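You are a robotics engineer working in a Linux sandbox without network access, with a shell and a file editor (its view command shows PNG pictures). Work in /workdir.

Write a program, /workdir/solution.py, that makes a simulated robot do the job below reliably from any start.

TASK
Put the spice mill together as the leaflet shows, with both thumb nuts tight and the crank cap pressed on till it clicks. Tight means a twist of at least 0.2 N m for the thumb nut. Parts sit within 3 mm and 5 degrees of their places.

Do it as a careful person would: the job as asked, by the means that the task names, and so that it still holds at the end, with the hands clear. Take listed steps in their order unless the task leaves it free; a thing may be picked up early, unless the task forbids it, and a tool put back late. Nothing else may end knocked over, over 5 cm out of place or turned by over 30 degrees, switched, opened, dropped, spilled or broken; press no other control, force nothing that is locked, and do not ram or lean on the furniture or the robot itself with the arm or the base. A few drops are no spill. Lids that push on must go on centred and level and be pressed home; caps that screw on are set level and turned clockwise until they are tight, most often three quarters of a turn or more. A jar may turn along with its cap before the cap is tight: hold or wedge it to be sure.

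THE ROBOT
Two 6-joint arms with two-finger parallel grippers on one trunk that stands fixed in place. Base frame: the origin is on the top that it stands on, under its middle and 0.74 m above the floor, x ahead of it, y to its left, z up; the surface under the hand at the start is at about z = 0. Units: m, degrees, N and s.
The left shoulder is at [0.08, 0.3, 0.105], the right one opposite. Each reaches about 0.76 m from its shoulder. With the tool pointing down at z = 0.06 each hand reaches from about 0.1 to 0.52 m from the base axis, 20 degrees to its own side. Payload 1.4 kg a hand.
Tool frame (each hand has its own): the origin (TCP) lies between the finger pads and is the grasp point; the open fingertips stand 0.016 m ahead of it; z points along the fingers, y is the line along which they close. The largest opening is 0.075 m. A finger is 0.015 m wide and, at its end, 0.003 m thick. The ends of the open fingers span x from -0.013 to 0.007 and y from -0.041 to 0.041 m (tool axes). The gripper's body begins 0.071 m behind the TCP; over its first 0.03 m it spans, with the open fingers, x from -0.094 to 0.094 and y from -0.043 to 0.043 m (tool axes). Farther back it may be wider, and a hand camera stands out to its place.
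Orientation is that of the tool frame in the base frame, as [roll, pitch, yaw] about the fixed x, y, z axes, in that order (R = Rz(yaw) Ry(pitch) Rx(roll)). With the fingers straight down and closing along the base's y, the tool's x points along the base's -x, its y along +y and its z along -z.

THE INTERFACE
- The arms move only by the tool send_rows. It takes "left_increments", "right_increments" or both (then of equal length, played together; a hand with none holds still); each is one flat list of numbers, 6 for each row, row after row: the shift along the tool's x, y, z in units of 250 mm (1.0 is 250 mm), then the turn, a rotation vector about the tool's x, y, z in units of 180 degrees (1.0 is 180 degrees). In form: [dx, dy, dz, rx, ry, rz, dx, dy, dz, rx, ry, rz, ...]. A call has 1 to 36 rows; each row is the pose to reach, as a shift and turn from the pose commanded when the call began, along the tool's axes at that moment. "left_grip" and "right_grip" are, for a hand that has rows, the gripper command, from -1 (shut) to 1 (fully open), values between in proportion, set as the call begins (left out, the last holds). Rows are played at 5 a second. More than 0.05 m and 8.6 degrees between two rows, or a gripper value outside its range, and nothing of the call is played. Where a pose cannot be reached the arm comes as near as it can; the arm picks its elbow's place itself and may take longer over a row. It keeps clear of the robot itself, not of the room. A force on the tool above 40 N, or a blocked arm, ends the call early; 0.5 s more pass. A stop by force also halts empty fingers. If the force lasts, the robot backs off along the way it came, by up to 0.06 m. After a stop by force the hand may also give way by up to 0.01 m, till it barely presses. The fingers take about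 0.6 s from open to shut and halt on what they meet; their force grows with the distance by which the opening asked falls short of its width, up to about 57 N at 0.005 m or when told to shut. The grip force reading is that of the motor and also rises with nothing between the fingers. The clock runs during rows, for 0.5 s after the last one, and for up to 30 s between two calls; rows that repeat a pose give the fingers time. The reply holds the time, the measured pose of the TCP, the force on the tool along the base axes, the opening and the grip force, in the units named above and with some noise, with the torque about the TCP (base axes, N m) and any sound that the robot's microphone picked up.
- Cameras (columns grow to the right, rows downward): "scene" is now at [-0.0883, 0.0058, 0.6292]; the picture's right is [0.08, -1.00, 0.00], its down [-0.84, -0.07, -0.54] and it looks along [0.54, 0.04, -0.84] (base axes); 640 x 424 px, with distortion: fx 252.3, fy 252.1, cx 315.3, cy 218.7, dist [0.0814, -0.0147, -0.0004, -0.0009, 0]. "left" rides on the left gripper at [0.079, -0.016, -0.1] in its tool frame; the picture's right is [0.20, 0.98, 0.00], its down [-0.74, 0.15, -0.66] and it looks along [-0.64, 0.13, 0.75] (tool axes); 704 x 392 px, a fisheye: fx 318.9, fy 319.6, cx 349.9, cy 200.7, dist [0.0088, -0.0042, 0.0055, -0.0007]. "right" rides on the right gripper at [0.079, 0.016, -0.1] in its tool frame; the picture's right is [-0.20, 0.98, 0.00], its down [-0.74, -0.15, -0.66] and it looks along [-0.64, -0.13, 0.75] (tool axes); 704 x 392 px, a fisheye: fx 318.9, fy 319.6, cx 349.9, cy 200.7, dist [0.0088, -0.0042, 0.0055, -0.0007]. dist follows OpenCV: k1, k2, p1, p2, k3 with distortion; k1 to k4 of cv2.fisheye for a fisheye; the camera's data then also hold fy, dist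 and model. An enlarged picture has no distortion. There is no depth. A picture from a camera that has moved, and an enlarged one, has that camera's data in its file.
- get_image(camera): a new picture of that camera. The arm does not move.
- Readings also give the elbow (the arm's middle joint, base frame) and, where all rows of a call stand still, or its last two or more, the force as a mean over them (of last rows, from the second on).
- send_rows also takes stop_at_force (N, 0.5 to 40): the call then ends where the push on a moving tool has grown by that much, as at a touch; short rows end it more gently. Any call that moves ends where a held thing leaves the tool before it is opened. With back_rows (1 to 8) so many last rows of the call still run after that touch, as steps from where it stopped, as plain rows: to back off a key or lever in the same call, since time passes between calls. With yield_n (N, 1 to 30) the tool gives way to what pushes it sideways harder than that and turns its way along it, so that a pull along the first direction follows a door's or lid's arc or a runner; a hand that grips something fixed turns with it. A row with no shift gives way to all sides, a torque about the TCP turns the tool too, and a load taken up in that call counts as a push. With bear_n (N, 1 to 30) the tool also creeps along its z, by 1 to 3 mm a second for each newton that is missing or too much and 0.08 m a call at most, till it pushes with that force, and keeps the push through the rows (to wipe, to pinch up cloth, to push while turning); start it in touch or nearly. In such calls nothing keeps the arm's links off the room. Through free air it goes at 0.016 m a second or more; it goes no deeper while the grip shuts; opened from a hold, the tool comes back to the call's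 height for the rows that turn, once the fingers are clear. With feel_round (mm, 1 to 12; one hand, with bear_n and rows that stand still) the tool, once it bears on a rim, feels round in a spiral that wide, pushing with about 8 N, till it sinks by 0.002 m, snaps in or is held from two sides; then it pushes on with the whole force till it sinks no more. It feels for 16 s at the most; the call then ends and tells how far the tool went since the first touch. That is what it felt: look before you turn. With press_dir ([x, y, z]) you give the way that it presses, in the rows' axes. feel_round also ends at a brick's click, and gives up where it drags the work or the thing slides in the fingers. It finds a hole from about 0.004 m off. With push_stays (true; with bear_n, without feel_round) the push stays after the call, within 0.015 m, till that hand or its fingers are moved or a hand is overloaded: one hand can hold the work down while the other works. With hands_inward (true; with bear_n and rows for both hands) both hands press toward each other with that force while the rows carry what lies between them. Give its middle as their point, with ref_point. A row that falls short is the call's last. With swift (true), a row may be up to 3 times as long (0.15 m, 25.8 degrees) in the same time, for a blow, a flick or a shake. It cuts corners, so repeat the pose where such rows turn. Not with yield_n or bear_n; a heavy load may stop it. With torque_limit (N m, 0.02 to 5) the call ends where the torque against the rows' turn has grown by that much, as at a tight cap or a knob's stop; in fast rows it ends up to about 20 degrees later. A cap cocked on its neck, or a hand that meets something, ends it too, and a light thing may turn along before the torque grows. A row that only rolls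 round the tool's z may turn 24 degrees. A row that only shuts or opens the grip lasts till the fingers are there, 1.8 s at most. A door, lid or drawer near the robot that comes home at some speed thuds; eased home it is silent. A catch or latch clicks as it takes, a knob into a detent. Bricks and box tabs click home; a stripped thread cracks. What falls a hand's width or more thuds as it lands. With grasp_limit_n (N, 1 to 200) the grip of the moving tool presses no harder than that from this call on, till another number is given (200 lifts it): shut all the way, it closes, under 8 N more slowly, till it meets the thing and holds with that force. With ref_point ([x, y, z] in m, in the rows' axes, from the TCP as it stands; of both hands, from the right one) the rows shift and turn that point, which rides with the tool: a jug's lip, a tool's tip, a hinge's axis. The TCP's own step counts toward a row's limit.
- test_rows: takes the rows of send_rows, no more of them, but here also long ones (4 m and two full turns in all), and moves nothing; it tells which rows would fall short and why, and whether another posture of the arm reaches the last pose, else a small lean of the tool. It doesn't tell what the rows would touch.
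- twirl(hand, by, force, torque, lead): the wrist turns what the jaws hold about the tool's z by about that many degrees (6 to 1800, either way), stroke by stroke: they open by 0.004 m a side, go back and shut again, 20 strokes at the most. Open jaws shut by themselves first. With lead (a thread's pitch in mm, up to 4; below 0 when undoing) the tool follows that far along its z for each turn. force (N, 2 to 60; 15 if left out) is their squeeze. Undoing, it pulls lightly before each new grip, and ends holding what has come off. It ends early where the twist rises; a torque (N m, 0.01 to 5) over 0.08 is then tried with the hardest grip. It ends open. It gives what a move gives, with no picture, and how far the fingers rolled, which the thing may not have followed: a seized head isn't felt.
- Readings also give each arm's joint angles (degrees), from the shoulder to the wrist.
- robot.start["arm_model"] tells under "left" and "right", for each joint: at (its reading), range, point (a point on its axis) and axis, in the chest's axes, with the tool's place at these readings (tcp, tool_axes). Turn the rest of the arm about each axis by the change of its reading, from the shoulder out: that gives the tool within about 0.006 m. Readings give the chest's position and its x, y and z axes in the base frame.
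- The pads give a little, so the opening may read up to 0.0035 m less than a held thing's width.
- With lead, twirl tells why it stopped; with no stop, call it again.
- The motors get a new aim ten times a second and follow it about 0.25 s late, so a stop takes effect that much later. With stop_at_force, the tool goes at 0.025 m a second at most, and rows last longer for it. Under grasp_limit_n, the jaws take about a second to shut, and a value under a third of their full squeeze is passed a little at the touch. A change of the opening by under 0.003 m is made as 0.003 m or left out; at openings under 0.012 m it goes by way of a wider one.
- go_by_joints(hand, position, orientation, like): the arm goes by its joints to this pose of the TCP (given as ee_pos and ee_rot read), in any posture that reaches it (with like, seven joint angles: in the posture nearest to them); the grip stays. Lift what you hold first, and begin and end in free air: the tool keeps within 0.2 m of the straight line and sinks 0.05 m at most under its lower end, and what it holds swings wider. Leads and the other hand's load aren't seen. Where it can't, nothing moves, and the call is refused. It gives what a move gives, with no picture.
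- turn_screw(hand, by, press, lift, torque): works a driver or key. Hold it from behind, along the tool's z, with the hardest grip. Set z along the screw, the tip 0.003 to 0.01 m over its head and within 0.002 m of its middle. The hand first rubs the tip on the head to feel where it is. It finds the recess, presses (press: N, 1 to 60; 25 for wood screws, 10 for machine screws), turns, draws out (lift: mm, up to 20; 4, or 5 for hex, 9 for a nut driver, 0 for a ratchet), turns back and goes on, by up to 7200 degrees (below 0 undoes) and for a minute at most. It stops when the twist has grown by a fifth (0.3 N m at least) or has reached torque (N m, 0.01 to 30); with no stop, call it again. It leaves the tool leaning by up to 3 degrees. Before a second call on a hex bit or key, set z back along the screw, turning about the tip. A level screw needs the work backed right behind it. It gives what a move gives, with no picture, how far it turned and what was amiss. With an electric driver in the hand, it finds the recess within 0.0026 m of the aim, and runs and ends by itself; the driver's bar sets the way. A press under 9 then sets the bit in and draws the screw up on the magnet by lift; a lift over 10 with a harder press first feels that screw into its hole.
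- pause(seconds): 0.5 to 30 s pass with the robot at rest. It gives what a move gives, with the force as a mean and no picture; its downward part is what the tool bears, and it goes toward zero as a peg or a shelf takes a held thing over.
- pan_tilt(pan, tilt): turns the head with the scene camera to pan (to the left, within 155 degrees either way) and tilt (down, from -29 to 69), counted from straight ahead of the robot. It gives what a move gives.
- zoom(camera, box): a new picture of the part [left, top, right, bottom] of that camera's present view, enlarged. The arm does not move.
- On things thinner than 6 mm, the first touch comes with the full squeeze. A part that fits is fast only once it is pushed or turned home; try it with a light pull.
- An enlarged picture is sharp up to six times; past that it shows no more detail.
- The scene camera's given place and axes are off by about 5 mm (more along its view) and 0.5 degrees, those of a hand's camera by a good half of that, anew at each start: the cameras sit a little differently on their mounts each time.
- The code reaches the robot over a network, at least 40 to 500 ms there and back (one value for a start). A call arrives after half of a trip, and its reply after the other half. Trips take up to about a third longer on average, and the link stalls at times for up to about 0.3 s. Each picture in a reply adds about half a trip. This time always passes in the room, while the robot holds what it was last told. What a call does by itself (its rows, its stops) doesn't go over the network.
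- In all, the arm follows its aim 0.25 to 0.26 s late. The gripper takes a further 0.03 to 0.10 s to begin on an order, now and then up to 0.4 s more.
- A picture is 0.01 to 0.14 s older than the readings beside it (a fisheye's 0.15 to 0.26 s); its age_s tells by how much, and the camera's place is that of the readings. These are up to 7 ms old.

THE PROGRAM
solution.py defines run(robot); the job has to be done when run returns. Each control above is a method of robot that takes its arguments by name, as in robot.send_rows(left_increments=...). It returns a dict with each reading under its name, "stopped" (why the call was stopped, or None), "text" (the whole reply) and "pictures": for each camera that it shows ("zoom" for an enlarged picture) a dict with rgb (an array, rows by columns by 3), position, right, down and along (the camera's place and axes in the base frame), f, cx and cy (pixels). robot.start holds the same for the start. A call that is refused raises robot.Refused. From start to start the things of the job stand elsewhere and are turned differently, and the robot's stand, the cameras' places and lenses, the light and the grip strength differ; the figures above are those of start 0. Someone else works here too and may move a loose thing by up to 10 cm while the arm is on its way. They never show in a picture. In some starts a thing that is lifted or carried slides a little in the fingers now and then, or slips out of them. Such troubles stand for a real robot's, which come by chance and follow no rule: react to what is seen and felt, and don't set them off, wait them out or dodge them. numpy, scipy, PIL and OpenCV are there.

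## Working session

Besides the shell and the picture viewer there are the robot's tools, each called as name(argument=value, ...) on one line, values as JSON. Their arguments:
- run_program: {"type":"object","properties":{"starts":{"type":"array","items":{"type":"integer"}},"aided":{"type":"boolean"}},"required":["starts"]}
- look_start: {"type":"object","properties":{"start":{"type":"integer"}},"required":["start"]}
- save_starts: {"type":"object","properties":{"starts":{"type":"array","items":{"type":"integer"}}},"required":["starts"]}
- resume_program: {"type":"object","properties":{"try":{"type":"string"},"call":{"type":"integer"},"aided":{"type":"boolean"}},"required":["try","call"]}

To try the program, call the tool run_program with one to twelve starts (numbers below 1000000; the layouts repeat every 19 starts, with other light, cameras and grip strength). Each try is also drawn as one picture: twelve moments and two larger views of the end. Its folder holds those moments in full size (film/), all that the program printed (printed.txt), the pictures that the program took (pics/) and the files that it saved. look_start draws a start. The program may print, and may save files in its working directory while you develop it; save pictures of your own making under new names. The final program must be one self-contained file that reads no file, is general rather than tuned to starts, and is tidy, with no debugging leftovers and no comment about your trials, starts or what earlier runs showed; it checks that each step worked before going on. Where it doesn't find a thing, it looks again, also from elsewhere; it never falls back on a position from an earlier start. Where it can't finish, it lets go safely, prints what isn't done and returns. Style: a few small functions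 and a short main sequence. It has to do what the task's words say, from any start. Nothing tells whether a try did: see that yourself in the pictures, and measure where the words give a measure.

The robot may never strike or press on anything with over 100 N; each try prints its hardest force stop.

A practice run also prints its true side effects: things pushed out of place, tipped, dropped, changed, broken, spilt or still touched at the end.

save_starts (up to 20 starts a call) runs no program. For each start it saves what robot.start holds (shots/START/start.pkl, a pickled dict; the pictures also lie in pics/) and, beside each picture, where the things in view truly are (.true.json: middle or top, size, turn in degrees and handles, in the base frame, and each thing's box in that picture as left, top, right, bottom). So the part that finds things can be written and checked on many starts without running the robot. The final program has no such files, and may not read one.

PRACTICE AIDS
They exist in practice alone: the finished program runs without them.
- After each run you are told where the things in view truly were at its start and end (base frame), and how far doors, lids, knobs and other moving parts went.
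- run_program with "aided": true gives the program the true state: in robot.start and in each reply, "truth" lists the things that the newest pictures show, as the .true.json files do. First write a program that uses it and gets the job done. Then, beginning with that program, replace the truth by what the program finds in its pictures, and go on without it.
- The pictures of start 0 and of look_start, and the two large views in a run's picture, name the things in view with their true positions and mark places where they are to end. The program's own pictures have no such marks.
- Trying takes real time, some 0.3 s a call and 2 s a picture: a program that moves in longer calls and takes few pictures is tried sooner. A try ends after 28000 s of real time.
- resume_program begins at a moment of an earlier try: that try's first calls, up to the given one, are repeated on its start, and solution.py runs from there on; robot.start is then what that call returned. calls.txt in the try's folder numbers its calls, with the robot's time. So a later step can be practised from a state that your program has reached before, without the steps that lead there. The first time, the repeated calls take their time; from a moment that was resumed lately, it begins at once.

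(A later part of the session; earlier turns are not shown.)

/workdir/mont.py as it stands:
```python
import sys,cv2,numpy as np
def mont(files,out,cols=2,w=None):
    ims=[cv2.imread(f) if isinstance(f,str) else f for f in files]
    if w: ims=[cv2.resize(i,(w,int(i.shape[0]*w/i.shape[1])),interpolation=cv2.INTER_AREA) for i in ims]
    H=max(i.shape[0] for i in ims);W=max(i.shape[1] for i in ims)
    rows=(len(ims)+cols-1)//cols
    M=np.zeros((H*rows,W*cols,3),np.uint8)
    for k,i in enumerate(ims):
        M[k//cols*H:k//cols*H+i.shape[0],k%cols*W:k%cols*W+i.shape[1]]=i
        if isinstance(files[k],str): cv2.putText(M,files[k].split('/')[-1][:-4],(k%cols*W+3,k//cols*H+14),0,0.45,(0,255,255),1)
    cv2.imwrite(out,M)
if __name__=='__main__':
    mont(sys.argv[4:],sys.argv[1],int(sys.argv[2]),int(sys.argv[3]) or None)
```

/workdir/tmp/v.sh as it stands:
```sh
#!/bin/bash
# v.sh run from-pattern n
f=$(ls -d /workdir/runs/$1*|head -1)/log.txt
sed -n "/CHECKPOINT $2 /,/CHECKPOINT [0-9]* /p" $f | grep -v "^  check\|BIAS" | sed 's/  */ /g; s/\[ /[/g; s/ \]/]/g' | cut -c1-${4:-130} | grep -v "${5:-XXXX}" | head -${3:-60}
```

View /workdir/tmp/a.png

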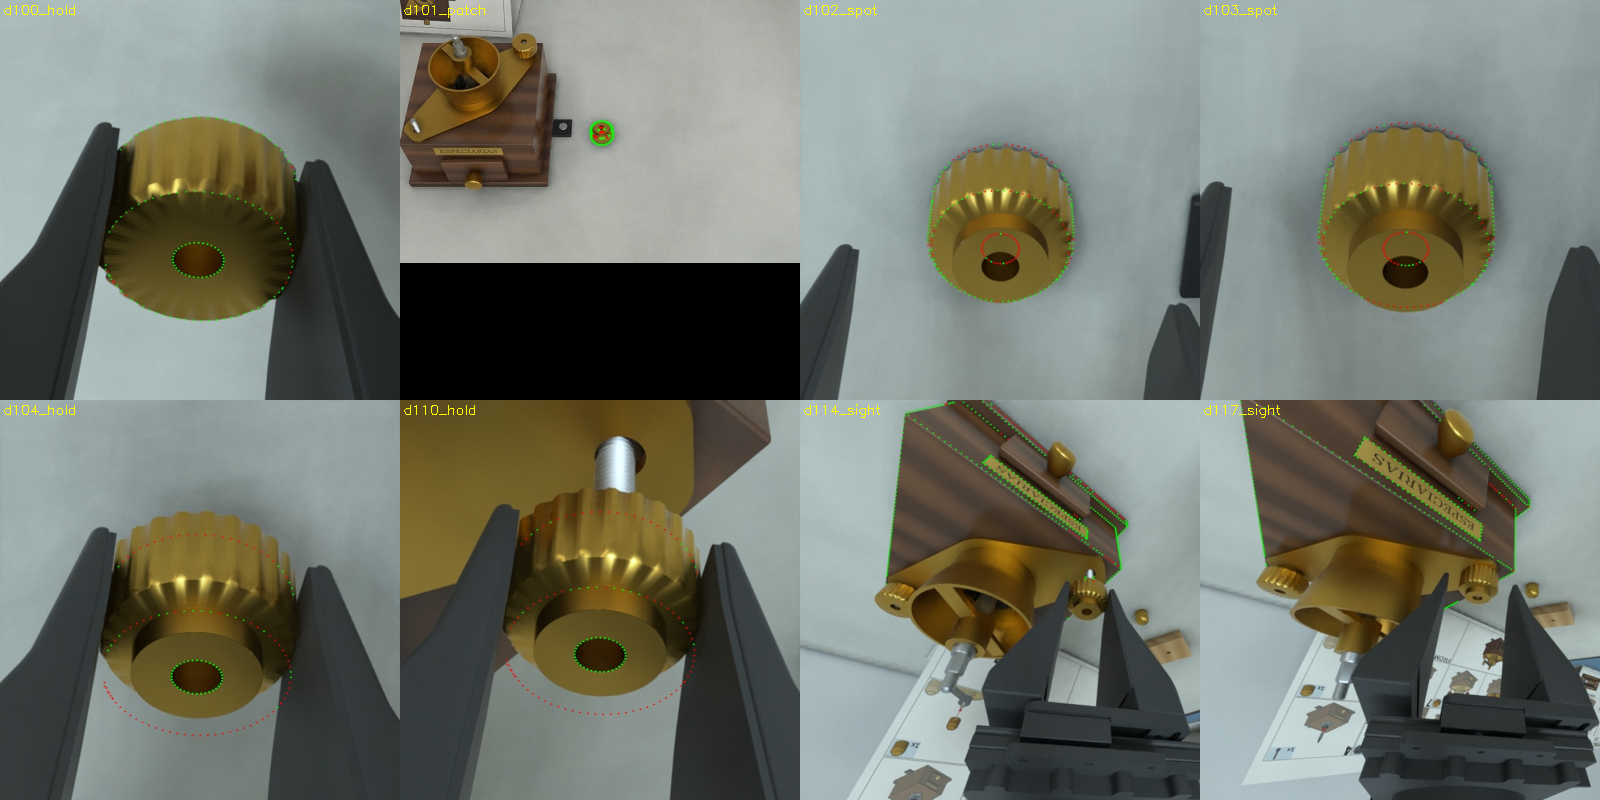

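```bash
cd /workdir && for s in 8 11 12; do echo == $s; tmp/v.sh 050_start$s 6 70 130 'sight|check|spot|far|near|  at |hold' | head -44; done
```

```text
== 8
CHECKPOINT 6 922 t 1467.0
plan crank cap 0.5 left0 40 -105
 spot crank cap 0.91 [1.87 1.88 -0.08 0.55 -0.64 -0.28] #153
 far [4.53 4.31 -1.16 0.96 -0.43 0.71]
 spot crank cap 0.87 [-0.07 0.11 -0.12 -0.26 0.12 -0.15] #154
 near [-0.65 0.94 -4.78 0.3 0.63 -0.1]
 at [3.76 -0.13 0.67 0.04 -0.72 -0.03] [-2.2 3.7 1.1]
 hold crank cap 16.8 60.9N 0.89 [-0.37 0.05 -0.81 -0.09 -0.68 -0.01] [-0.73 0.08 10.69] #155
route margin -0.15337371826171875
 sight 0.95 [-1.96 -1.33 -2.29 -0.09 0.18 -0.53] #156
 spot crank 0.89 [0.1 0. 0.07 0.35 0.16 0.05] #157
 hold crank cap 16.8 60.4N 0.91 [0.05 -0.02 -0.07 -0.01 0.37 0.01] [-0.61 0.06 10.62] #158
 sight 0.95 [-1.69 -1.3 -2.42 -0.19 0.17 -0.25] #159
 align [2.13 2.39 -20.76 -0.47 -0.43 -0.27]
 sight 0.97 [-1.33 -1.27 -1.61 -0.12 -0.06 -0.15] #160
 align [-0.38 -0.03 -0.36 -0.71 0.32 -1.12]
 dip (0, 0) [1.12 -0.36 -8.39 1.93 0.58 1.14] [-1.2 1.6 0.9]
 press 8 [-0.13 0.53 -1.81 2.18 1.01 0.4] [0.3 -1.1 8.3]
 press 11 [-0.59 0.65 -3.07 2.37 1.24 0.26] [0.2 -0.8 9.4]
Mishap: the cap does not click.
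 NOTE 952 send_rows heard: snap {'heard': 'snap'}
 NOTE 953 send_rows heard: pop {'heard': 'pop'}
 hold crank cap 16.8 60.1N 0.88 [1.69 -0.35 1.07 -1.65 -4.89 0.97] [0.17 -0.01 11.59] #161
plan crank cap 5.6 right0 16 105
 spot crank cap 0.94 [8.28 8.97 1.47 -0.41 0.53 0.9] #162
 far [14.48 9.07 1.62 -0.54 0.52 0.25]
 spot crank cap 0.91 [-2.03 -0.43 0.16 -0.33 0.11 0.07] #163
 near [-0.41 -1.76 -1.91 -1.09 0.24 0.05]
 at [-1.95 -2.91 -4.93 -0.89 0.26 0.02] [0.5 -0.5 2.9]
 hold crank cap 16.4 59.8N 0.81 [-0.34 -0.04 0.64 -0.27 -0.19 0.01] [-2.42 0.01 9.86] #164
 sight 0.85 [0.25 1.58 0.47 -0.43 -0.11 -0.33] #165
 spot crank 0.81 [0.48 0.69 -0.12 -0.23 0.41 -1.79] #166
 hold crank cap 16.4 59.9N 0.94 [1.59 0.37 -2.11 0.48 -1.67 -0.19] [-1.11 0.3 7.67] #167
 sight 0.87 [-0.37 1.36 0.46 -0.41 -0.01 -0.25] #168
 align [-4.38 -0.73 -10.79 0.7 -0.08 -0.15]
 sight 0.88 [-0.34 1.36 0.42 -0.52 0.3 -0.08] #169
 align [1.07 -0.56 -0.7 -0.34 -0.47 0.07]
 sight 0.87 [-0.32 1.69 0.42 -0.55 0.23 0.06] #170
 align [1.24 -0.72 -0.75 -0.37 -0.51 0.3]
 sight 0.88 [-0.27 1.33 0.18 -0.56 0.22 0.] #171
 align [1.08 -0.6 -0.83 -0.32 -0.4 -0.13]
 dip (0, 0) [0.07 -0.23 -7.02 -1.33 2.05 0.12] [-2.7 -4.2 1.2]
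 press 8 [-0.1 -0.7 1.34 -1.48 2.05 -0.65] [-1.1 -1.1 5.2]
 press 11 [-0.11 -0.92 1.01 -1.55 2.11 -0.65] [0.9 -0.2 7.5]
== 11
CHECKPOINT 6 799 t 1343.7
plan crank cap 5.4 right0 16 -15
route margin -4.9666583197457435
 spot crank cap 0.92 [-1.12 -0.28 0.87 0.22 -0.25 -1.11] #133
 far [3.56 3.16 7.44 0.77 -1.67 -1.31]
 spot crank cap 0.92 [-1.08 -0.04 -0.56 -0.06 0.07 0.2] #134
 near [-1.15 0.12 0.99 0.03 -0.05 0.03]
 at [-0.34 0.96 0.27 0.18 0.07 0.06] [-2.1 1.6 2.3]
 hold crank cap 16.8 50.0N 0.92 [1.48 0.36 -0.58 0.71 -0.37 -0.18] [0.16 0.24 8.62] #135
route margin -4.668722152709961
 sight 0.91 [-1.91 -0.22 -1.25 -0.51 -0.12 -0.3] #136
 spot crank 0.88 [-0.5 1.26 -0.55 0.38 0.37 0.71] #137
 hold crank cap 16.8 50.0N 0.86 [-1.58 -0.4 2.11 -0.33 2.01 0.14] [-1.12 -0.11 10.72] #138
 sight 0.94 [-1.94 -0.21 0.05 -0.43 -0.23 -0.04] #139
 align [-0.44 0.17 -23.35 0.35 -1.64 -0.24]
 sight 0.95 [-1.16 -0.56 -1.21 -0.44 0.07 -0.06] #140
 align [-0.89 0.87 0.67 -0.41 -0.43 1.02]
 sight 0.95 [-1.24 -0.23 -1.27 -0.36 0.03 -0.07] #141
 align [-0.1 0.05 0.43 -0.69 -0.59 1.22]
 dip (0, 0) [0.5 0.24 -6.19 -0.34 1.5 -1.24] [-3.6 -4.1 -3.]
 press 8 [0.42 -0.15 -1.53 -0.9 1.94 -1.39] [0.7 1.7 5.3]
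 press 11 [-0.02 0.08 -2.32 -0.92 2.04 -1.39] [0.5 0.7 7.5]
 press 14 [0.03 -0.25 -2.89 -1.02 2.17 -1.32] [1. 1.4 11.5]
Mishap: the cap does not click.
 hold crank cap 16.8 49.9N 0.84 [-0.17 -0.03 0.24 0.09 0.14 -0.09] [-1.26 -0.16 10.96] #142
plan crank cap 5.6 right0 16 -135
route margin -3.3253746032714844
 spot crank cap 0.03 [19.32 13.29 7.17 -0.08 -0.08 0.02] #143
Mishap: the crank cap is not where it was.
 patch [0.2 -0.12] 83 crank cap #144
plan crank cap 5.4 right0 16 90
 spot crank cap 0.94 [-0.69 -2.26 1.28 0.36 0.18 -0.69] #145
 far [1.53 0.76 5.34 0.84 -0.36 -0.28]
 spot crank cap 0.89 [-1.47 0.65 0.12 -0.01 -0.12 -0.33] #146
 near [-1.89 2.91 2.33 0.27 -0.25 -0.13]
 at [2.12 -0.59 1.53 -0.04 -0.47 0.19] [0.7 -1.3 2.]
 hold crank cap 16.8 50.2N 0.83 [-1.04 0.15 0.49 -0.02 0.26 -0.16] [-3.22 0.15 10.07] #147
 sight 0.96 [-0.06 0.44 -0.08 0.06 -0.27 0.08] #148
 spot crank 0.76 [2.09 -0.23 0.23 -0.22 0.51 -0.02] #149
 hold crank cap 16.8 50.1N 0.88 [0.74 0.12 -0.86 -0.14 -0.81 0.] [-2.63 0.29 9.16] #150
 sight 0.96 [-0.4 -0.43 -0.19 0.07 -0.05 0.16] #151
 align [2.51 2.68 -24.31 -0.91 0.19 -0.11]
 sight 0.95 [-0.95 0.65 -0.32 -0.26 -0.28 0.09] #152
 align [0.31 1.16 1.35 0.45 0.18 -3.74]
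== 12
CHECKPOINT 6 784 t 1237.4
plan crank cap 2.1 right0 32 90
 spot crank cap 0.92 [-3.45 2.78 -0.82 0.29 -0.03 -3.41] #129
 far [-6.16 -1.59 -0.86 0.01 -0.22 -3.45]
 spot crank cap 0.90 [0.17 -0.56 0.73 0.07 -0.27 0.27] #130
 near [-1.03 -3.44 1.89 0.07 -0.21 0.26]
 at [1.63 -2.56 0.91 -0.34 -0.45 0.33] [0.4 -0.6 2.6]
 hold crank cap 16.7 51.6N 0.81 [2.84 0.13 -0.79 0.16 1.63 -0.08] [1.77 0.11 10.64] #131
route margin -7.190940592024077
 sight 0.86 [0.52 4.28 -0.15 -1.38 -0.52 -0.03] #132
 spot crank 0.77 [2.06 3.23 0.73 -0.41 -0.36 0.87] #133
 hold crank cap 16.7 51.4N 0.85 [-0.08 -0.2 0.26 -0.16 -0.57 0.17] [1.58 -0.05 10.91] #134
 sight 0.92 [0.24 4.56 1.49 -1.71 -0.13 -0.2] #135
 align [2.72 -2.97 -23.76 1.26 0.19 0.24]
 sight 0.87 [-0.66 -0.28 -1.41 -0.05 0.35 0.35] #136
 align [1.64 3.39 1.73 -1.46 -0.14 -1.25]
 sight 0.84 [-1.38 -0.02 -0.91 0.17 0.1 0.23] #137
 align [0.73 -1.06 -0.22 -1.93 1.13 -0.27]
 sight 0.86 [-1.2 -0.14 -0.73 0.1 0.1 0.16] #138
 align [0.11 -0.54 -0.56 -1.63 1.41 -0.92]
 dip (0, 0) [0.54 0.61 -1.72 1.42 -0.83 0.28] [-3.3 -3. 1.7]
 dip shake [0.35 0.11 -1.22 1.42 -0.84 0.18] [1.6 0.6 3.6]
 hold crank cap 16.7 51.8N 0.84 [-0.18 -0.03 0.22 -0.02 0.31 0.07] [1.46 -0.08 11.12] #139
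 sight 0.78 [-3.11 2.38 -0.27 -1.22 0.18 0.04] #140
 align [0.84 -4.67 -4.64 -0.89 1.23 -0.08]
 sight 0.83 [-1.09 -0.03 -0.45 0.05 0.02 0.33] #141
 align [-2.44 0.59 0.35 -1.62 -0.1 -0.18]
 sight 0.85 [-1.38 -0.08 -1. 0.06 0.12 0.27] #142
 align [0.38 -0.85 0.77 -0.92 0.24 -0.17]
 sight 0.85 [-1.39 0.06 -1.06 0.11 0.09 0.34] #143
 align [0.18 -1.15 0.44 -1.04 0.32 -0.1]
 dip (1.1, 0) [0.37 0.54 -2.35 0.26 -0.29 0.85] [-3.9 -2.8 2.8]
 dip shake [0.04 0.54 -2.05 0.31 -0.23 0.78] [-0.1 -0.7 1.9]
 hold crank cap 16.7 52.2N 0.84 [-0. -0.04 0.04 -0.23 -0.17 0.26] [1.42 -0.07 11.16] #144
 sight 0.86 [-1.35 -0.11 -1.49 0.08 0.14 0.18] #145
 align [0.99 0.1 -1.04 -1.37 0.69 -0.47]
 sight 0.76 [-2.71 1.78 0.1 -1.06 0.14 0.02] #146
 align [1.5 -2.72 -0.68 -0.18 0.56 -0.33]
 sight 0.84 [-1.7 0.21 -1.23 -0.15 0.18 0.1] #147
 align [-0.87 0.43 0.64 -1.26 0.39 2.04]
 sight 0.78 [-2.92 2.07 0.14 -0.97 0.14 0.11] #148
 align [1.77 -2.49 -0.6 -0.25 0.55 -0.21]
 dip (-1.1, 0) [0.91 1.35 -1.23 0.05 -0.09 -2.43] [-4.8 -4.8 2.5]
 dip shake [0.9 1.25 -0.65 0.17 0.04 -2.68] [-0.3 -0.1 3.1]
```

```bash
cd /workdir && for s in 4 8 10 11 12 13 14 15 18; do echo == $s; tmp/v.sh 050_start$s 6 400 110 | grep -E "plan|dip|press|Mishap|NOTE|TRUTH|pointing|BIAS" | cut -c1-110 | head -40; done 2>&1 | grep -v "TRUTH burr\|TRUTH mill crank\|TRUTH thumb\|TRUTH brass\|TRUTH ring\|TRUTH mill d"
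```

```text
== 4
plan crank cap 5.8 left0 16 0
 dip (0, 0) [0.47 -0.23 -5.99 0.28 1.23 -1.2] [-1.9 2.1 -1.]
 press 8 [-0.08 -0.3 -1.12 0.75 1.68 -1.39] [0.6 -0.8 4.9]
 press 11 [-0.42 -0.31 -2.17 0.93 1.77 -1.49] [-0.7 0.8 7.8]
 NOTE 775 send_rows heard: snap {'heard': 'snap'}
 press 14 [-0.92 -0.33 -3.21 1.04 1.94 -1.52] [0.3 0.9 11.6]
TRUTH crank cap [6.98 -1.37 163.] 13.0 1 [0.153, 0.172]
== 8
plan crank cap 0.5 left0 40 -105
 dip (0, 0) [1.12 -0.36 -8.39 1.93 0.58 1.14] [-1.2 1.6 0.9]
 press 8 [-0.13 0.53 -1.81 2.18 1.01 0.4] [0.3 -1.1 8.3]
 press 11 [-0.59 0.65 -3.07 2.37 1.24 0.26] [0.2 -0.8 9.4]
Mishap: the cap does not click.
 NOTE 952 send_rows heard: snap {'heard': 'snap'}
 NOTE 953 send_rows heard: pop {'heard': 'pop'}
plan crank cap 5.6 right0 16 105
 dip (0, 0) [0.07 -0.23 -7.02 -1.33 2.05 0.12] [-2.7 -4.2 1.2]
 press 8 [-0.1 -0.7 1.34 -1.48 2.05 -0.65] [-1.1 -1.1 5.2]
 press 11 [-0.11 -0.92 1.01 -1.55 2.11 -0.65] [0.9 -0.2 7.5]
 NOTE 998 send_rows heard: snap {'heard': 'snap'}
 press 14 [-0.06 -0.82 0.09 -1.84 2.25 -0.57] [-1.7 -1.8 9.7]
TRUTH crank cap [-9.99 -14.33 163.] -116.0 1 [0.153, 0.172]
== 10
plan crank cap 5.9 left0 16 -135
 dip (0, 0) [0.27 -0.65 -1.41 0.56 0.42 -0.59] [-3.4 4.2 3.]
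 dip shake [0.53 0.1 -0.8 0.51 0.37 -0.19] [-0.4 -0.3 2.]
 dip (1.1, 0) [-0.4 -0.83 -3.98 1.03 1.88 2.51] [0. 0.5 -0.5]
 press 8 [-1.93 0.62 0.04 1.76 2.37 1.92] [-0.1 0. 3.3]
 press 11 [-1.59 0.3 -0.77 1.79 2.35 1.83] [1.2 -1.7 9.]
 press 14 [-1.54 0.35 -1.29 1.84 2.48 1.92] [1.7 0.9 10.]
 NOTE 735 send_rows heard: snap {'heard': 'snap'}
 press 17 [-1.21 0.47 -2.5 2. 2.5 1.86] [0.4 -0.6 15.6]
TRUTH crank cap [-6.97 -1.42 163.] 45.0 1 [0.153, 0.172]
== 11
plan crank cap 5.4 right0 16 -15
 dip (0, 0) [0.5 0.24 -6.19 -0.34 1.5 -1.24] [-3.6 -4.1 -3.]
 press 8 [0.42 -0.15 -1.53 -0.9 1.94 -1.39] [0.7 1.7 5.3]
 press 11 [-0.02 0.08 -2.32 -0.92 2.04 -1.39] [0.5 0.7 7.5]
 press 14 [0.03 -0.25 -2.89 -1.02 2.17 -1.32] [1. 1.4 11.5]
Mishap: the cap does not click.
plan crank cap 5.6 right0 16 -135
Mishap: the crank cap is not where it was.
plan crank cap 5.4 right0 16 90
 dip (0, 0) [-0.2 -0.78 -7.79 -1.64 1.34 0.86] [-2.9 -4.1 -1.6]
 press 8 [-0.64 -0.82 0.04 -1.74 1.44 1.1] [0. 0.1 4.]
 press 11 [-1.07 -0.61 -0.73 -1.83 1.54 1.23] [-0.1 0.3 7.3]
 NOTE 886 send_rows heard: snap {'heard': 'snap'}
 press 14 [-0.83 -1.01 -2.31 -1.93 1.64 1.16] [-0.1 0.2 12.5]
TRUTH crank cap [8.31 2.6 162.] -173.0 0 [0.153, 0.172]
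== 12
plan crank cap 2.1 right0 32 90
 dip (0, 0) [0.54 0.61 -1.72 1.42 -0.83 0.28] [-3.3 -3. 1.7]
 dip shake [0.35 0.11 -1.22 1.42 -0.84 0.18] [1.6 0.6 3.6]
 dip (1.1, 0) [0.37 0.54 -2.35 0.26 -0.29 0.85] [-3.9 -2.8 2.8]
 dip shake [0.04 0.54 -2.05 0.31 -0.23 0.78] [-0.1 -0.7 1.9]
 dip (-1.1, 0) [0.91 1.35 -1.23 0.05 -0.09 -2.43] [-4.8 -4.8 2.5]
 dip shake [0.9 1.25 -0.65 0.17 0.04 -2.68] [-0.3 -0.1 3.1]
 dip (0, 0.9) [1.26 0.59 -2.97 -0.53 -0.23 -1.71] [-3.9 -3.8 2.3]
 press 8 [1.27 -1.13 5.47 -0.74 -0.02 -1.63] [-0.6 -0.4 7.4]
 press 11 [1.29 -1.42 4.77 -0.85 0.02 -1.55] [0.4 1. 10.3]
 press 14 [-0.12 -2.07 3.7 -1.02 0.41 -1.48] [0.2 -0.9 12.4]
 press 17 [-0.92 -2.39 2.92 -1.2 0.51 -1.4] [-0.4 1.2 15.4]
 press 20 [-0.91 -2.97 1.73 -1.34 0.66 -1.49] [-0.1 0.8 16.8]
 press 23 [-1.76 -3.41 -3.51 -1.92 1.35 -1.48] [0.5 1.4 19.2]
Mishap: the cap does not click.
plan crank cap 5.3 right0 16 45
 dip (0, 0) [0.04 0.57 -1. 0.9 0.59 0.22] [-3.5 -4. 3.7]
 dip shake [0.03 0.48 -0.2 0.89 0.56 0.11] [-0.6 -0.8 2.5]
 dip (1.1, 0) [0.42 1.19 -0.65 -0.42 0.89 -2.55] [-4.9 -4.8 2.4]
 dip shake [0.33 1.24 0.15 -0.29 0.84 -2.65] [1.5 2. 5.1]
 dip (-1.1, 0) [0.55 0.28 -1.16 0.89 0.52 -1.66] [-4.2 -4.6 1.3]
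 dip shake [0.38 0.44 -0.07 0.97 0.45 -1.73] [2.1 1.8 4.5]
 dip (0, 0.9) [-0.07 0.82 -1.51 -0.61 0.1 2.78] [-5.1 -5. 1.3]
 dip shake [-0.39 0.44 -0.9 -0.51 0.1 2.54] [-0.8 -1.4 0.4]
 dip (0, -0.9) [0.81 0.01 -0.93 -0.11 0.36 -0.5] [-5.5 -4.8 1.2]
 dip shake [1. -0.09 0.26 -0.09 0.28 -0.57] [-1. -1.6 2.1]
 dip (2.2, 0) [-1.52 -1.34 -7.18 -1.98 1.72 -0.65] [-2.6 -3.6 2.]
 press 8 [-2.54 -3.45 1.03 -2.06 1.78 0.04] [1.6 0.4 6.1]
 press 11 [-2.68 -3.27 0.45 -2.13 1.9 0.06] [3.1 3. 13.6]
 press 14 [-2.69 -3.58 -0.15 -2.13 1.9 0.06] [-0.6 -1. 10.9]
 press 17 [-2.5 -3.41 -0.94 -2.22 1.93 0.06] [0.1 1.2 15.4]
 NOTE 1121 send_rows heard: snap {'heard': 'snap'}
 press 20 [-2.62 -3.44 -1.43 -2.19 2.02 0.08] [-0.9 -0.9 17.]
TRUTH crank cap [-1.4 2.28 162.] 137.0 0 [0.153, 0.172]
== 13
plan crank cap 4.4 left0 24 -15
 dip (0, 0) [0.47 -0.74 -2.34 0.19 0.47 0.48] [-1.4 1.5 0.5]
 dip shake [-1.42 0.09 -3. 0.34 0.91 0.91] [0.6 -0.6 1.3]
 press 8 [-1.36 1.07 0.14 1.06 1.32 0.54] [-1.3 1.8 1.8]
 press 11 [-1.1 1.57 -0.41 1.2 1.31 0.48] [0.2 -0.9 8.8]
 press 14 [-1.03 1.63 -0.96 1.33 1.31 0.51] [0.9 -0.4 10.6]
 NOTE 931 send_rows heard: snap {'heard': 'snap'}
 press 17 [-0.56 1.84 -2.38 1.58 1.33 0.68] [-1.4 0.2 13.7]
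TRUTH crank cap [-9.79 14.62 163.] 12.0 1 [0.153, 0.172]
== 14
plan crank cap 4.4 right0 24 60
 dip (0, 0) [0.16 1.48 -5.03 -1.62 0.71 0.84] [-0.8 -2. -1.1]
 press 8 [-0.54 1.92 0.76 -1.99 1.17 1.15] [-0.1 1.8 6.]
 press 11 [-0.48 1.45 0.44 -2.09 1.2 1.05] [-1.2 0.3 8.5]
 NOTE 888 send_rows heard: snap {'heard': 'snap'}
 press 14 [-0.42 0.87 -0.94 -2.35 1.38 0.98] [0.2 0.3 12.1]
TRUTH crank cap [-15.35 1.7 162.] -73.0 0 [0.153, 0.172]
== 15
plan crank cap 4.4 left0 24 -60
 dip (0, 0) [-0.57 -1.55 -7.5 1.13 0.65 -0.09] [-3.5 4. -0.4]
 press 8 [-1.25 -0.67 -0.03 1.34 0.88 0.01] [-0.5 0.7 5.2]
 press 11 [-1.66 -0.45 -0.48 1.41 1.14 0.03] [0.5 0.3 8.]
 NOTE 758 send_rows heard: snap {'heard': 'snap'}
 press 14 [-2.89 0.57 -2.57 1.78 1.48 -0.01] [-1.1 2.7 9.6]
TRUTH crank cap [7.51 -5.88 162.] 77.0 0 [0.153, 0.171]
== 18
plan crank cap 4.3 left0 24 -30
 dip (0, 0) [0.31 -0.6 -0.28 0.53 -0.24 0.04] [-2.2 2.6 3.2]
 dip shake [0.26 0.17 0.03 0.48 -0.16 0.1] [1.2 -0.8 5.]
 dip (1.1, 0) [0.86 -0.78 0.24 -0.22 0.19 2.41] [-3.6 3.8 2.2]
 dip shake [-0.19 -0.66 0.61 -0.18 0.3 2.58] [-0.4 1.6 0.7]
 dip (-1.1, 0) [0.75 -0.15 0.09 -0.64 0.09 -0.04] [-4.4 5. 1.8]
 dip shake [0.5 0.55 0.25 -0.51 0.08 0.24] [0.6 -0.8 3.7]
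 dip (0, 0.9) [-0.56 -0.49 0.16 -0.65 0.43 -2.56] [-4.7 4.6 -0.7]
 dip shake [-0.9 0.37 0.24 -0.65 0.61 -2.32] [-0.2 -0.2 2.5]
 dip (0, -0.9) [0.54 -0.94 -0.44 -0.62 0.76 -0.28] [-4.5 5.2 0.5]
 dip shake [-0.57 -0.76 0.05 -0.72 0.94 0.05] [-0.9 -0.1 2.7]
 dip (2.2, 0) [-0.14 -0.83 -0.51 -0.2 1.25 -2.66] [-3.4 2.7 0.9]
 dip shake [-2.91 1.75 -1.38 0.27 1.98 -2.49] [-0.2 -0.2 0.5]
 dip (-2.2, 0) [-0.69 0.75 -0.04 0.05 0.4 -1.07] [-2.4 4.2 2.1]
 dip shake [-1.43 0.88 0.27 0.01 0.46 -0.9] [0.3 0.5 1.8]
 dip (0, 0) [1.01 0.56 0.32 0.09 -1. -0.16] [-2.6 2.1 2.4]
 dip shake [-0.35 0.83 0.66 0.04 -0.86 -0.17] [-0.7 -0.1 0.8]
 dip (3.3, 0) [-0.28 0.04 -1.78 0.47 0.47 0.75] [-3.2 2. -1.]
 dip shake [-2.74 1.66 -3.02 0.66 1.12 0.98] [-2.1 1.9 -1.3]
Mishap: the cap does not click.
plan crank cap 4.8 right0 16 15
 dip (0, 0) [-1.33 -0.57 -6.66 -1.34 0.64 0.7] [-3.2 -3.6 -0.6]
 press 8 [-1.52 -0.83 1.43 -1.4 0.73 0.36] [0.6 0.2 5.9]
 press 11 [-1.64 -1.26 0.91 -1.47 0.81 0.36] [0.6 0.8 10.2]
 NOTE 1009 send_rows heard: snap {'heard': 'snap'}
 press 14 [-2.17 -1.23 -0.33 -1.6 0.96 0.36] [-1.6 -1.1 10.2]
TRUTH crank cap [-11.53 0.95 162.] -81.0 0 [0.153, 0.172]
```

```bash
cd /workdir && tmp/v.sh 050_start18 6 400 130 | sed -n '5,42p' | cut -c1-130;  tmp/v.sh 050_start18 6 400 130 | grep -A14 "plan crank cap 4.8" | tail -8;  tmp/v.sh 050_start18 6 400 130 | tail -32 | cut -c1-140
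```

```text
 spot crank cap 0.91 [-3.15 2.03 -1.13 0.25 0.43 -0.15] #114
 near [-3.77 -0.35 1.93 -0.82 0.79 1.39]
 at [1.93 -1.49 0.49 -0.82 -0.12 0.] [-2.6 -0.1 5.5]
 hold crank cap 16.9 50.4N 0.89 [-0.43 0.1 0.36 -0.09 -0.08 0.1] [-1.99 0.13 11.3] #115
 sight 0.90 [2.41 -3.9 0.2 0.01 -0.5 0.39] #116
 spot crank 0.88 [2.97 -2.83 0.24 -0.15 0.3 0.58] #117
 hold crank cap 16.9 51.1N 0.94 [1.25 -0.32 -1.64 -0.36 -1.43 0.11] [-1.01 -0.12 9.61] #118
 sight 0.91 [0.27 -1.95 -0.41 0.54 -0.24 0.16] #119
 align [-2.82 -7.38 -21.17 -0.85 2.63 0.23]
 sight 0.90 [0.08 -1.61 -0.69 0.51 -0.35 0.17] #120
 align [-0.69 -2.25 -0.94 -0.45 0.88 -0.21]
 sight 0.92 [-0.02 -1.74 -0.39 0.49 -0.22 0.31] #121
 align [-0.11 -0.83 -0.25 0.07 0.3 -1.66]
 sight 0.88 [0.3 -1.64 -0.62 0.53 -0.33 0.31] #122
 align [-0.74 -1.15 -0.07 -0.23 0.81 0.53]
 dip (0, 0) [0.31 -0.6 -0.28 0.53 -0.24 0.04] [-2.2 2.6 3.2]
 dip shake [0.26 0.17 0.03 0.48 -0.16 0.1] [1.2 -0.8 5.]
 hold crank cap 16.9 51.1N 0.95 [0.16 -0.09 -0.13 -0.53 -0.45 0.23] [-0.93 -0.13 9.47] #123
 sight 0.90 [-0.47 -1.92 -0.83 0.49 -0.13 0.26] #124
 align [-1.36 -0.48 -1.46 0.26 1.29 -0.3]
 sight 0.91 [-0.1 -1.42 -0.6 0.48 -0.19 0.15] #125
 align [-0.97 -0.91 -0.99 0.37 0.79 -2.21]
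 sight 0.92 [0.19 -1.53 -0.64 0.51 -0.27 0.12] #126
 align [-0.61 -0.67 -0.93 0.44 0.73 -1.73]
 sight 0.91 [0.45 -1.32 -0.49 0.54 -0.21 0.25] #127
 align [-0.97 -0.86 -1.14 0.53 0.49 -3.22]
 dip (1.1, 0) [0.86 -0.78 0.24 -0.22 0.19 2.41] [-3.6 3.8 2.2]
 dip shake [-0.19 -0.66 0.61 -0.18 0.3 2.58] [-0.4 1.6 0.7]
 hold crank cap 16.9 51.3N 0.94 [0.04 -0.01 0. -0.09 -0.18 -0.01] [-0.92 -0.12 9.47] #128
 sight 0.92 [0.41 -1.16 -0.75 0.5 -0.09 0.38] #129
 align [0.1 -2.38 2.38 0.55 -0.06 -2.94]
 sight 0.89 [0.19 -1.3 -0.59 0.48 -0.3 0.23] #130
 align [-0.93 -0.16 0.81 1.04 0.47 -0.64]
 sight 0.89 [-0.02 -1.43 -0.76 0.49 -0.28 0.21] #131
 align [-0.64 -1.13 0.9 0.87 0.38 -0.57]
 sight 0.87 [1.36 -0.6 -0.5 0.73 -0.43 0.36] #132
 align [-1.28 -1.26 0.86 0.74 0.49 0.37]
 dip (-1.1, 0) [0.75 -0.15 0.09 -0.64 0.09 -0.04] [-4.4 5. 1.8]
 sight 0.94 [0.48 1.28 -1.72 0.06 0.15 0.06] #165
 spot crank 0.69 [-2.08 2.38 -0.39 0.33 -0.04 0.09] #166
 hold crank cap 16.8 49.8N 0.90 [-0.04 0.08 0.23 0.64 -0.49 -0.11] [-0.29 0.25 8.49] #167
 sight 0.94 [0.58 1.28 -0.27 0.07 0.24 0.01] #168
 align [-12.1 -8.79 -22.33 -1.37 2.38 0.13]
 sight 0.83 [0.2 0.3 -0.75 0.07 -0.21 -0.14] #169
 align [-1.27 0.78 1.73 0.3 0.74 0.06]
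 sight 0.83 [0.42 0.89 -1.09 0.01 -0.18 -0.18] #170
 dip (3.3, 0) [-0.28 0.04 -1.78 0.47 0.47 0.75] [-3.2 2. -1.]
 dip shake [-2.74 1.66 -3.02 0.66 1.12 0.98] [-2.1 1.9 -1.3]
Mishap: the cap does not click.
 hold crank cap 16.9 50.8N 0.94 [-0.06 -0.01 -0.02 -0.06 0.39 0.24] [-1.06 -0.13 9.69] #161
plan crank cap 4.8 right0 16 15
 spot crank cap 0.91 [4.63 0.86 3.33 -0.2 0.44 0.82] #162
 far [3.96 0.35 4.22 -0.23 0.37 0.79]
 spot crank cap 0.85 [-2.93 1.67 0.18 -0.22 0.05 0.15] #163
 near [-3.94 -0.77 -0.47 -0.71 -0.03 -0.07]
 at [0.3 -1.47 -0.91 -0.4 0.09 -0.21] [-1.4 -2.8 1.2]
 hold crank cap 16.8 50.8N 0.88 [1.04 0.34 -2.88 0.33 -1.3 -0.13] [-0.18 0.26 8.26] #164
 sight 0.94 [0.48 1.28 -1.72 0.06 0.15 0.06] #165
 spot crank 0.69 [-2.08 2.38 -0.39 0.33 -0.04 0.09] #166
 hold crank cap 16.8 49.8N 0.90 [-0.04 0.08 0.23 0.64 -0.49 -0.11] [-0.29 0.25 8.49] #167
 sight 0.94 [0.58 1.28 -0.27 0.07 0.24 0.01] #168
 align [-12.1 -8.79 -22.33 -1.37 2.38 0.13]
 sight 0.83 [0.2 0.3 -0.75 0.07 -0.21 -0.14] #169
 align [-1.27 0.78 1.73 0.3 0.74 0.06]
 sight 0.83 [0.42 0.89 -1.09 0.01 -0.18 -0.18] #170
 align [-0.45 0. 1.64 0.05 0.53 -0.04]
 sight 0.83 [0.01 0.93 -1.33 0.03 -0.08 -0.17] #171
 align [-0.23 -0.28 1.39 -0.03 0.44 0.2]
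 dip (0, 0) [-1.33 -0.57 -6.66 -1.34 0.64 0.7] [-3.2 -3.6 -0.6]
 press 8 [-1.52 -0.83 1.43 -1.4 0.73 0.36] [0.6 0.2 5.9]
 press 11 [-1.64 -1.26 0.91 -1.47 0.81 0.36] [0.6 0.8 10.2]
 NOTE 1009 send_rows heard: snap {'heard': 'snap'}
 press 14 [-2.17 -1.23 -0.33 -1.6 0.96 0.36] [-1.6 -1.1 10.2]
 sight 0.92 [-0.15 0.75 -0.3 0.25 0.08 -0.24] #172
TRUTH burr spindle [-11.53 1.95 107.] -151.0 0 [0.052, 0.162]
TRUTH mill crank [-12.53 -35.05 157.] -91.0 2 [0.139, 0.176]
TRUTH crank cap [-11.53 0.95 162.] -81.0 0 [0.153, 0.172]
CHECKPOINT 7 1015 t 1486.2
```

```bash
cd /workdir && rm -f tmp/a.png; R=runs/050_start18; S=runs/050_start12; python3 mont.py tmp/a.png 4 480 $R/d116_sight.jpg $R/d117_spot.jpg $R/d119_sight.jpg $R/d123_hold.jpg $S/d132_sight.jpg $S/d133_spot.jpg $S/d140_sight.jpg $S/d139_hold.jpg
```

```text
(no output)
```

View /workdir/tmp/a.png

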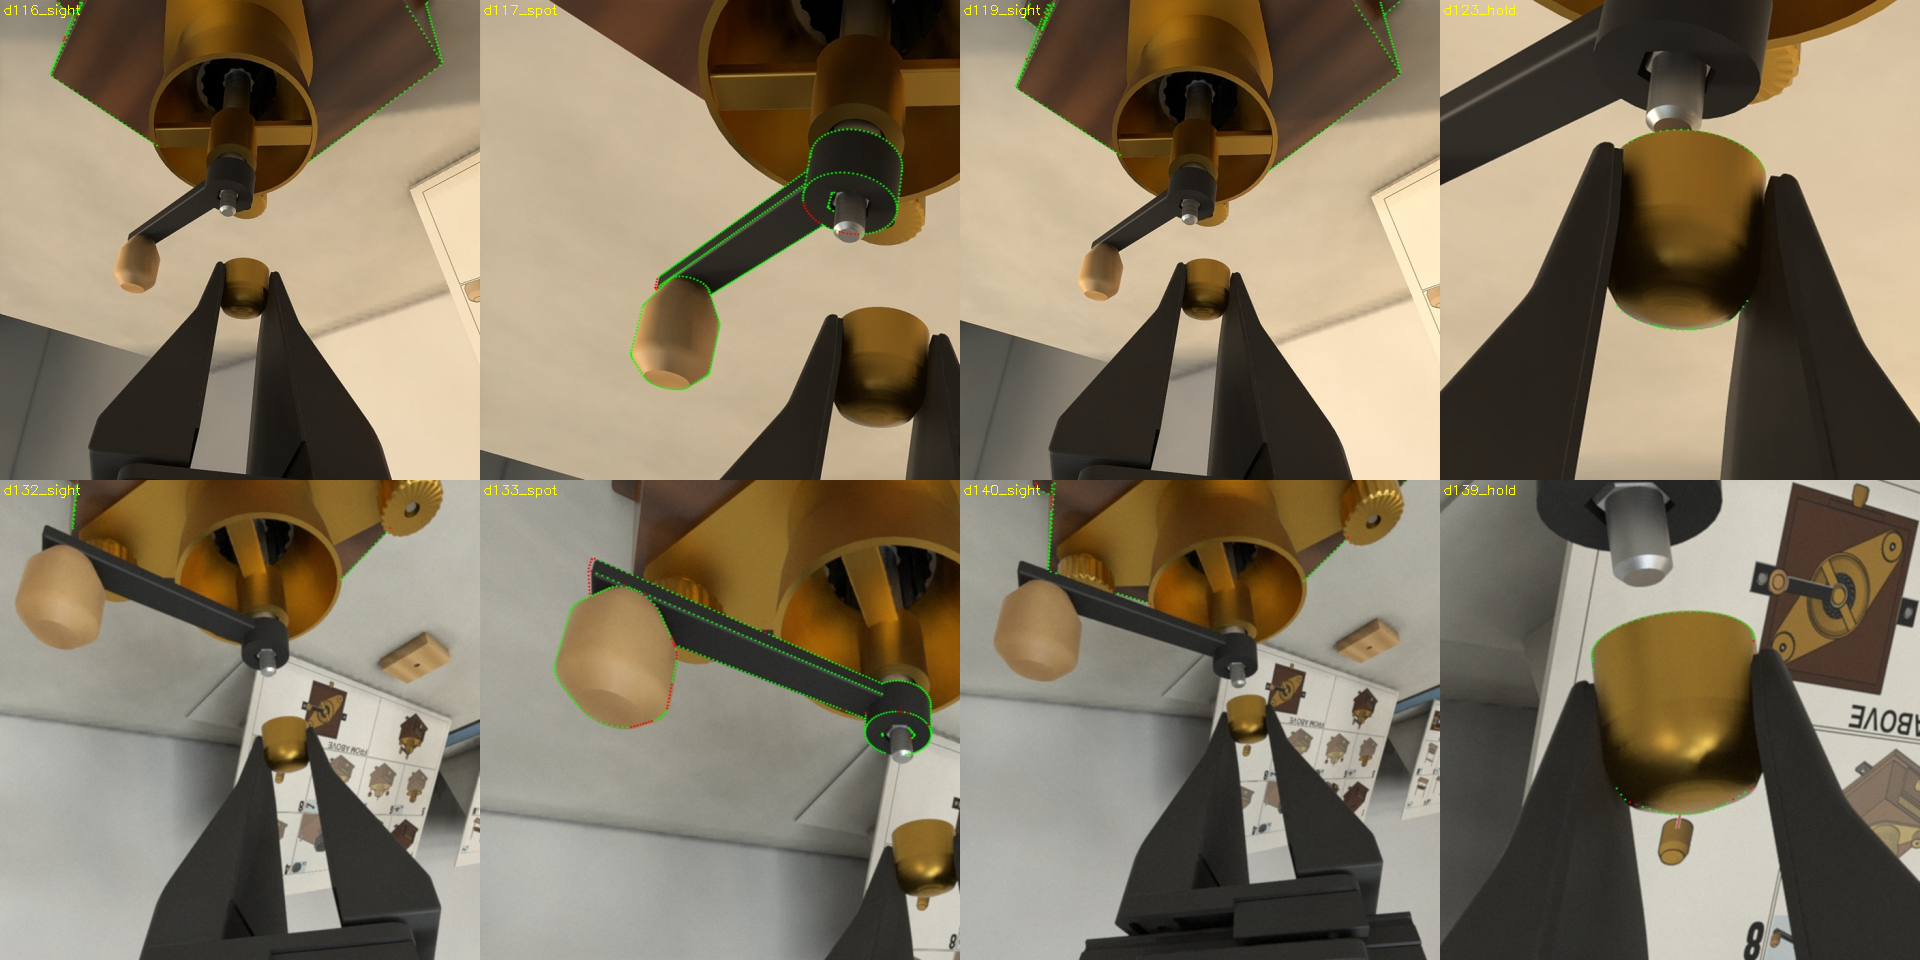

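```bash
cd /workdir && cat tmp/off.py; cat tmp/pc.py; ls runs/050_start18/pics | tail -5; cat tmp/p1.sh; cat ed.py
```

```text
import sys,os,glob,json,pickle
import numpy as np
from PIL import Image
os.makedirs('/workdir/tmp/off',exist_ok=True); os.chdir('/workdir/tmp/off')
for f in sorted(glob.glob('/workdir/src/[a-z]*_*.py'))+['/workdir/exp/common.py']: exec(compile(open(f).read(),f,'exec'))
print=say
def pic(run,name):
    f=glob.glob(f'/workdir/runs/{run}*/pics/{name}*.json')[0]; f=f.replace('.true','')
    d=json.load(open(f)); d['rgb']=np.array(Image.open(f[:-5]+'.png').convert('RGB')); return d
class NoRobot:
    start={}; Refused=Exception
def bench_of(run,tag): return load(NoRobot(),run,tag)
import sys,glob
run=glob.glob(f'/workdir/runs/{sys.argv[1]}*')[0]; a,b=int(sys.argv[2]),int(sys.argv[3])
calls=[int(l.split()[0]) for l in open(run+'/calls.txt') if l.split()[-1]=='zoom']
z=sorted(glob.glob(run+'/pics/*_zoom.png'),key=lambda f:int(f.split('/')[-1].split('_')[0]))
if len(z)!=len(calls): print('mismatch',len(z),len(calls),file=sys.stderr)
print(*[f for c,f in zip(calls,z) if a<=c<=b])
982_zoom.png
989_zoom.json
989_zoom.png
991_zoom.json
991_zoom.png
(python3 tmp/p1.py 0 1 2 3 4 5 6 7 8 9 > tmp/p1a.txt &  python3 tmp/p1.py 10 11 12 13 14 15 16 17 18 > tmp/p1b.txt; wait); cat tmp/p1a.txt tmp/p1b.txt | awk '/^==/{printf "\n%s %s:",$2,$3; next} /^time/{printf " [%ss]",$2; next} /^plan/{n=NF; s=$(n-3); if(s<1 || $2=="drawer") printf " %s %s %s/%s/%s |",$(n-4),s,$(n-2),$(n-1),$n; next} /^relay/{printf " RELAY %s %s %s %s |",$2,$3,$4,$5; next} /swing/{gsub(/[(),]/,""); if($5<45) printf " swing %s |",$5; next} {printf " %s |",$0}'
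def sub(f,a,b):
    f='/workdir/'+f if '/' in f else __import__('glob').glob(f'/workdir/src/{f}_*.py')[0]
    s=open(f).read(); assert s.count(a)==1,(f,a,s.count(a)); open(f,'w').write(s.replace(a,b))
def cut(f,a,b,new):
    f=__import__('glob').glob(f'/workdir/src/{f}_*.py')[0]
    s=open(f).read(); assert s.count(a)==1,(f,a,s.count(a)); i=s.index(a); j=s.index(b,i+1) if b else len(s); open(f,'w').write(s[:i]+new+s[j:])
```

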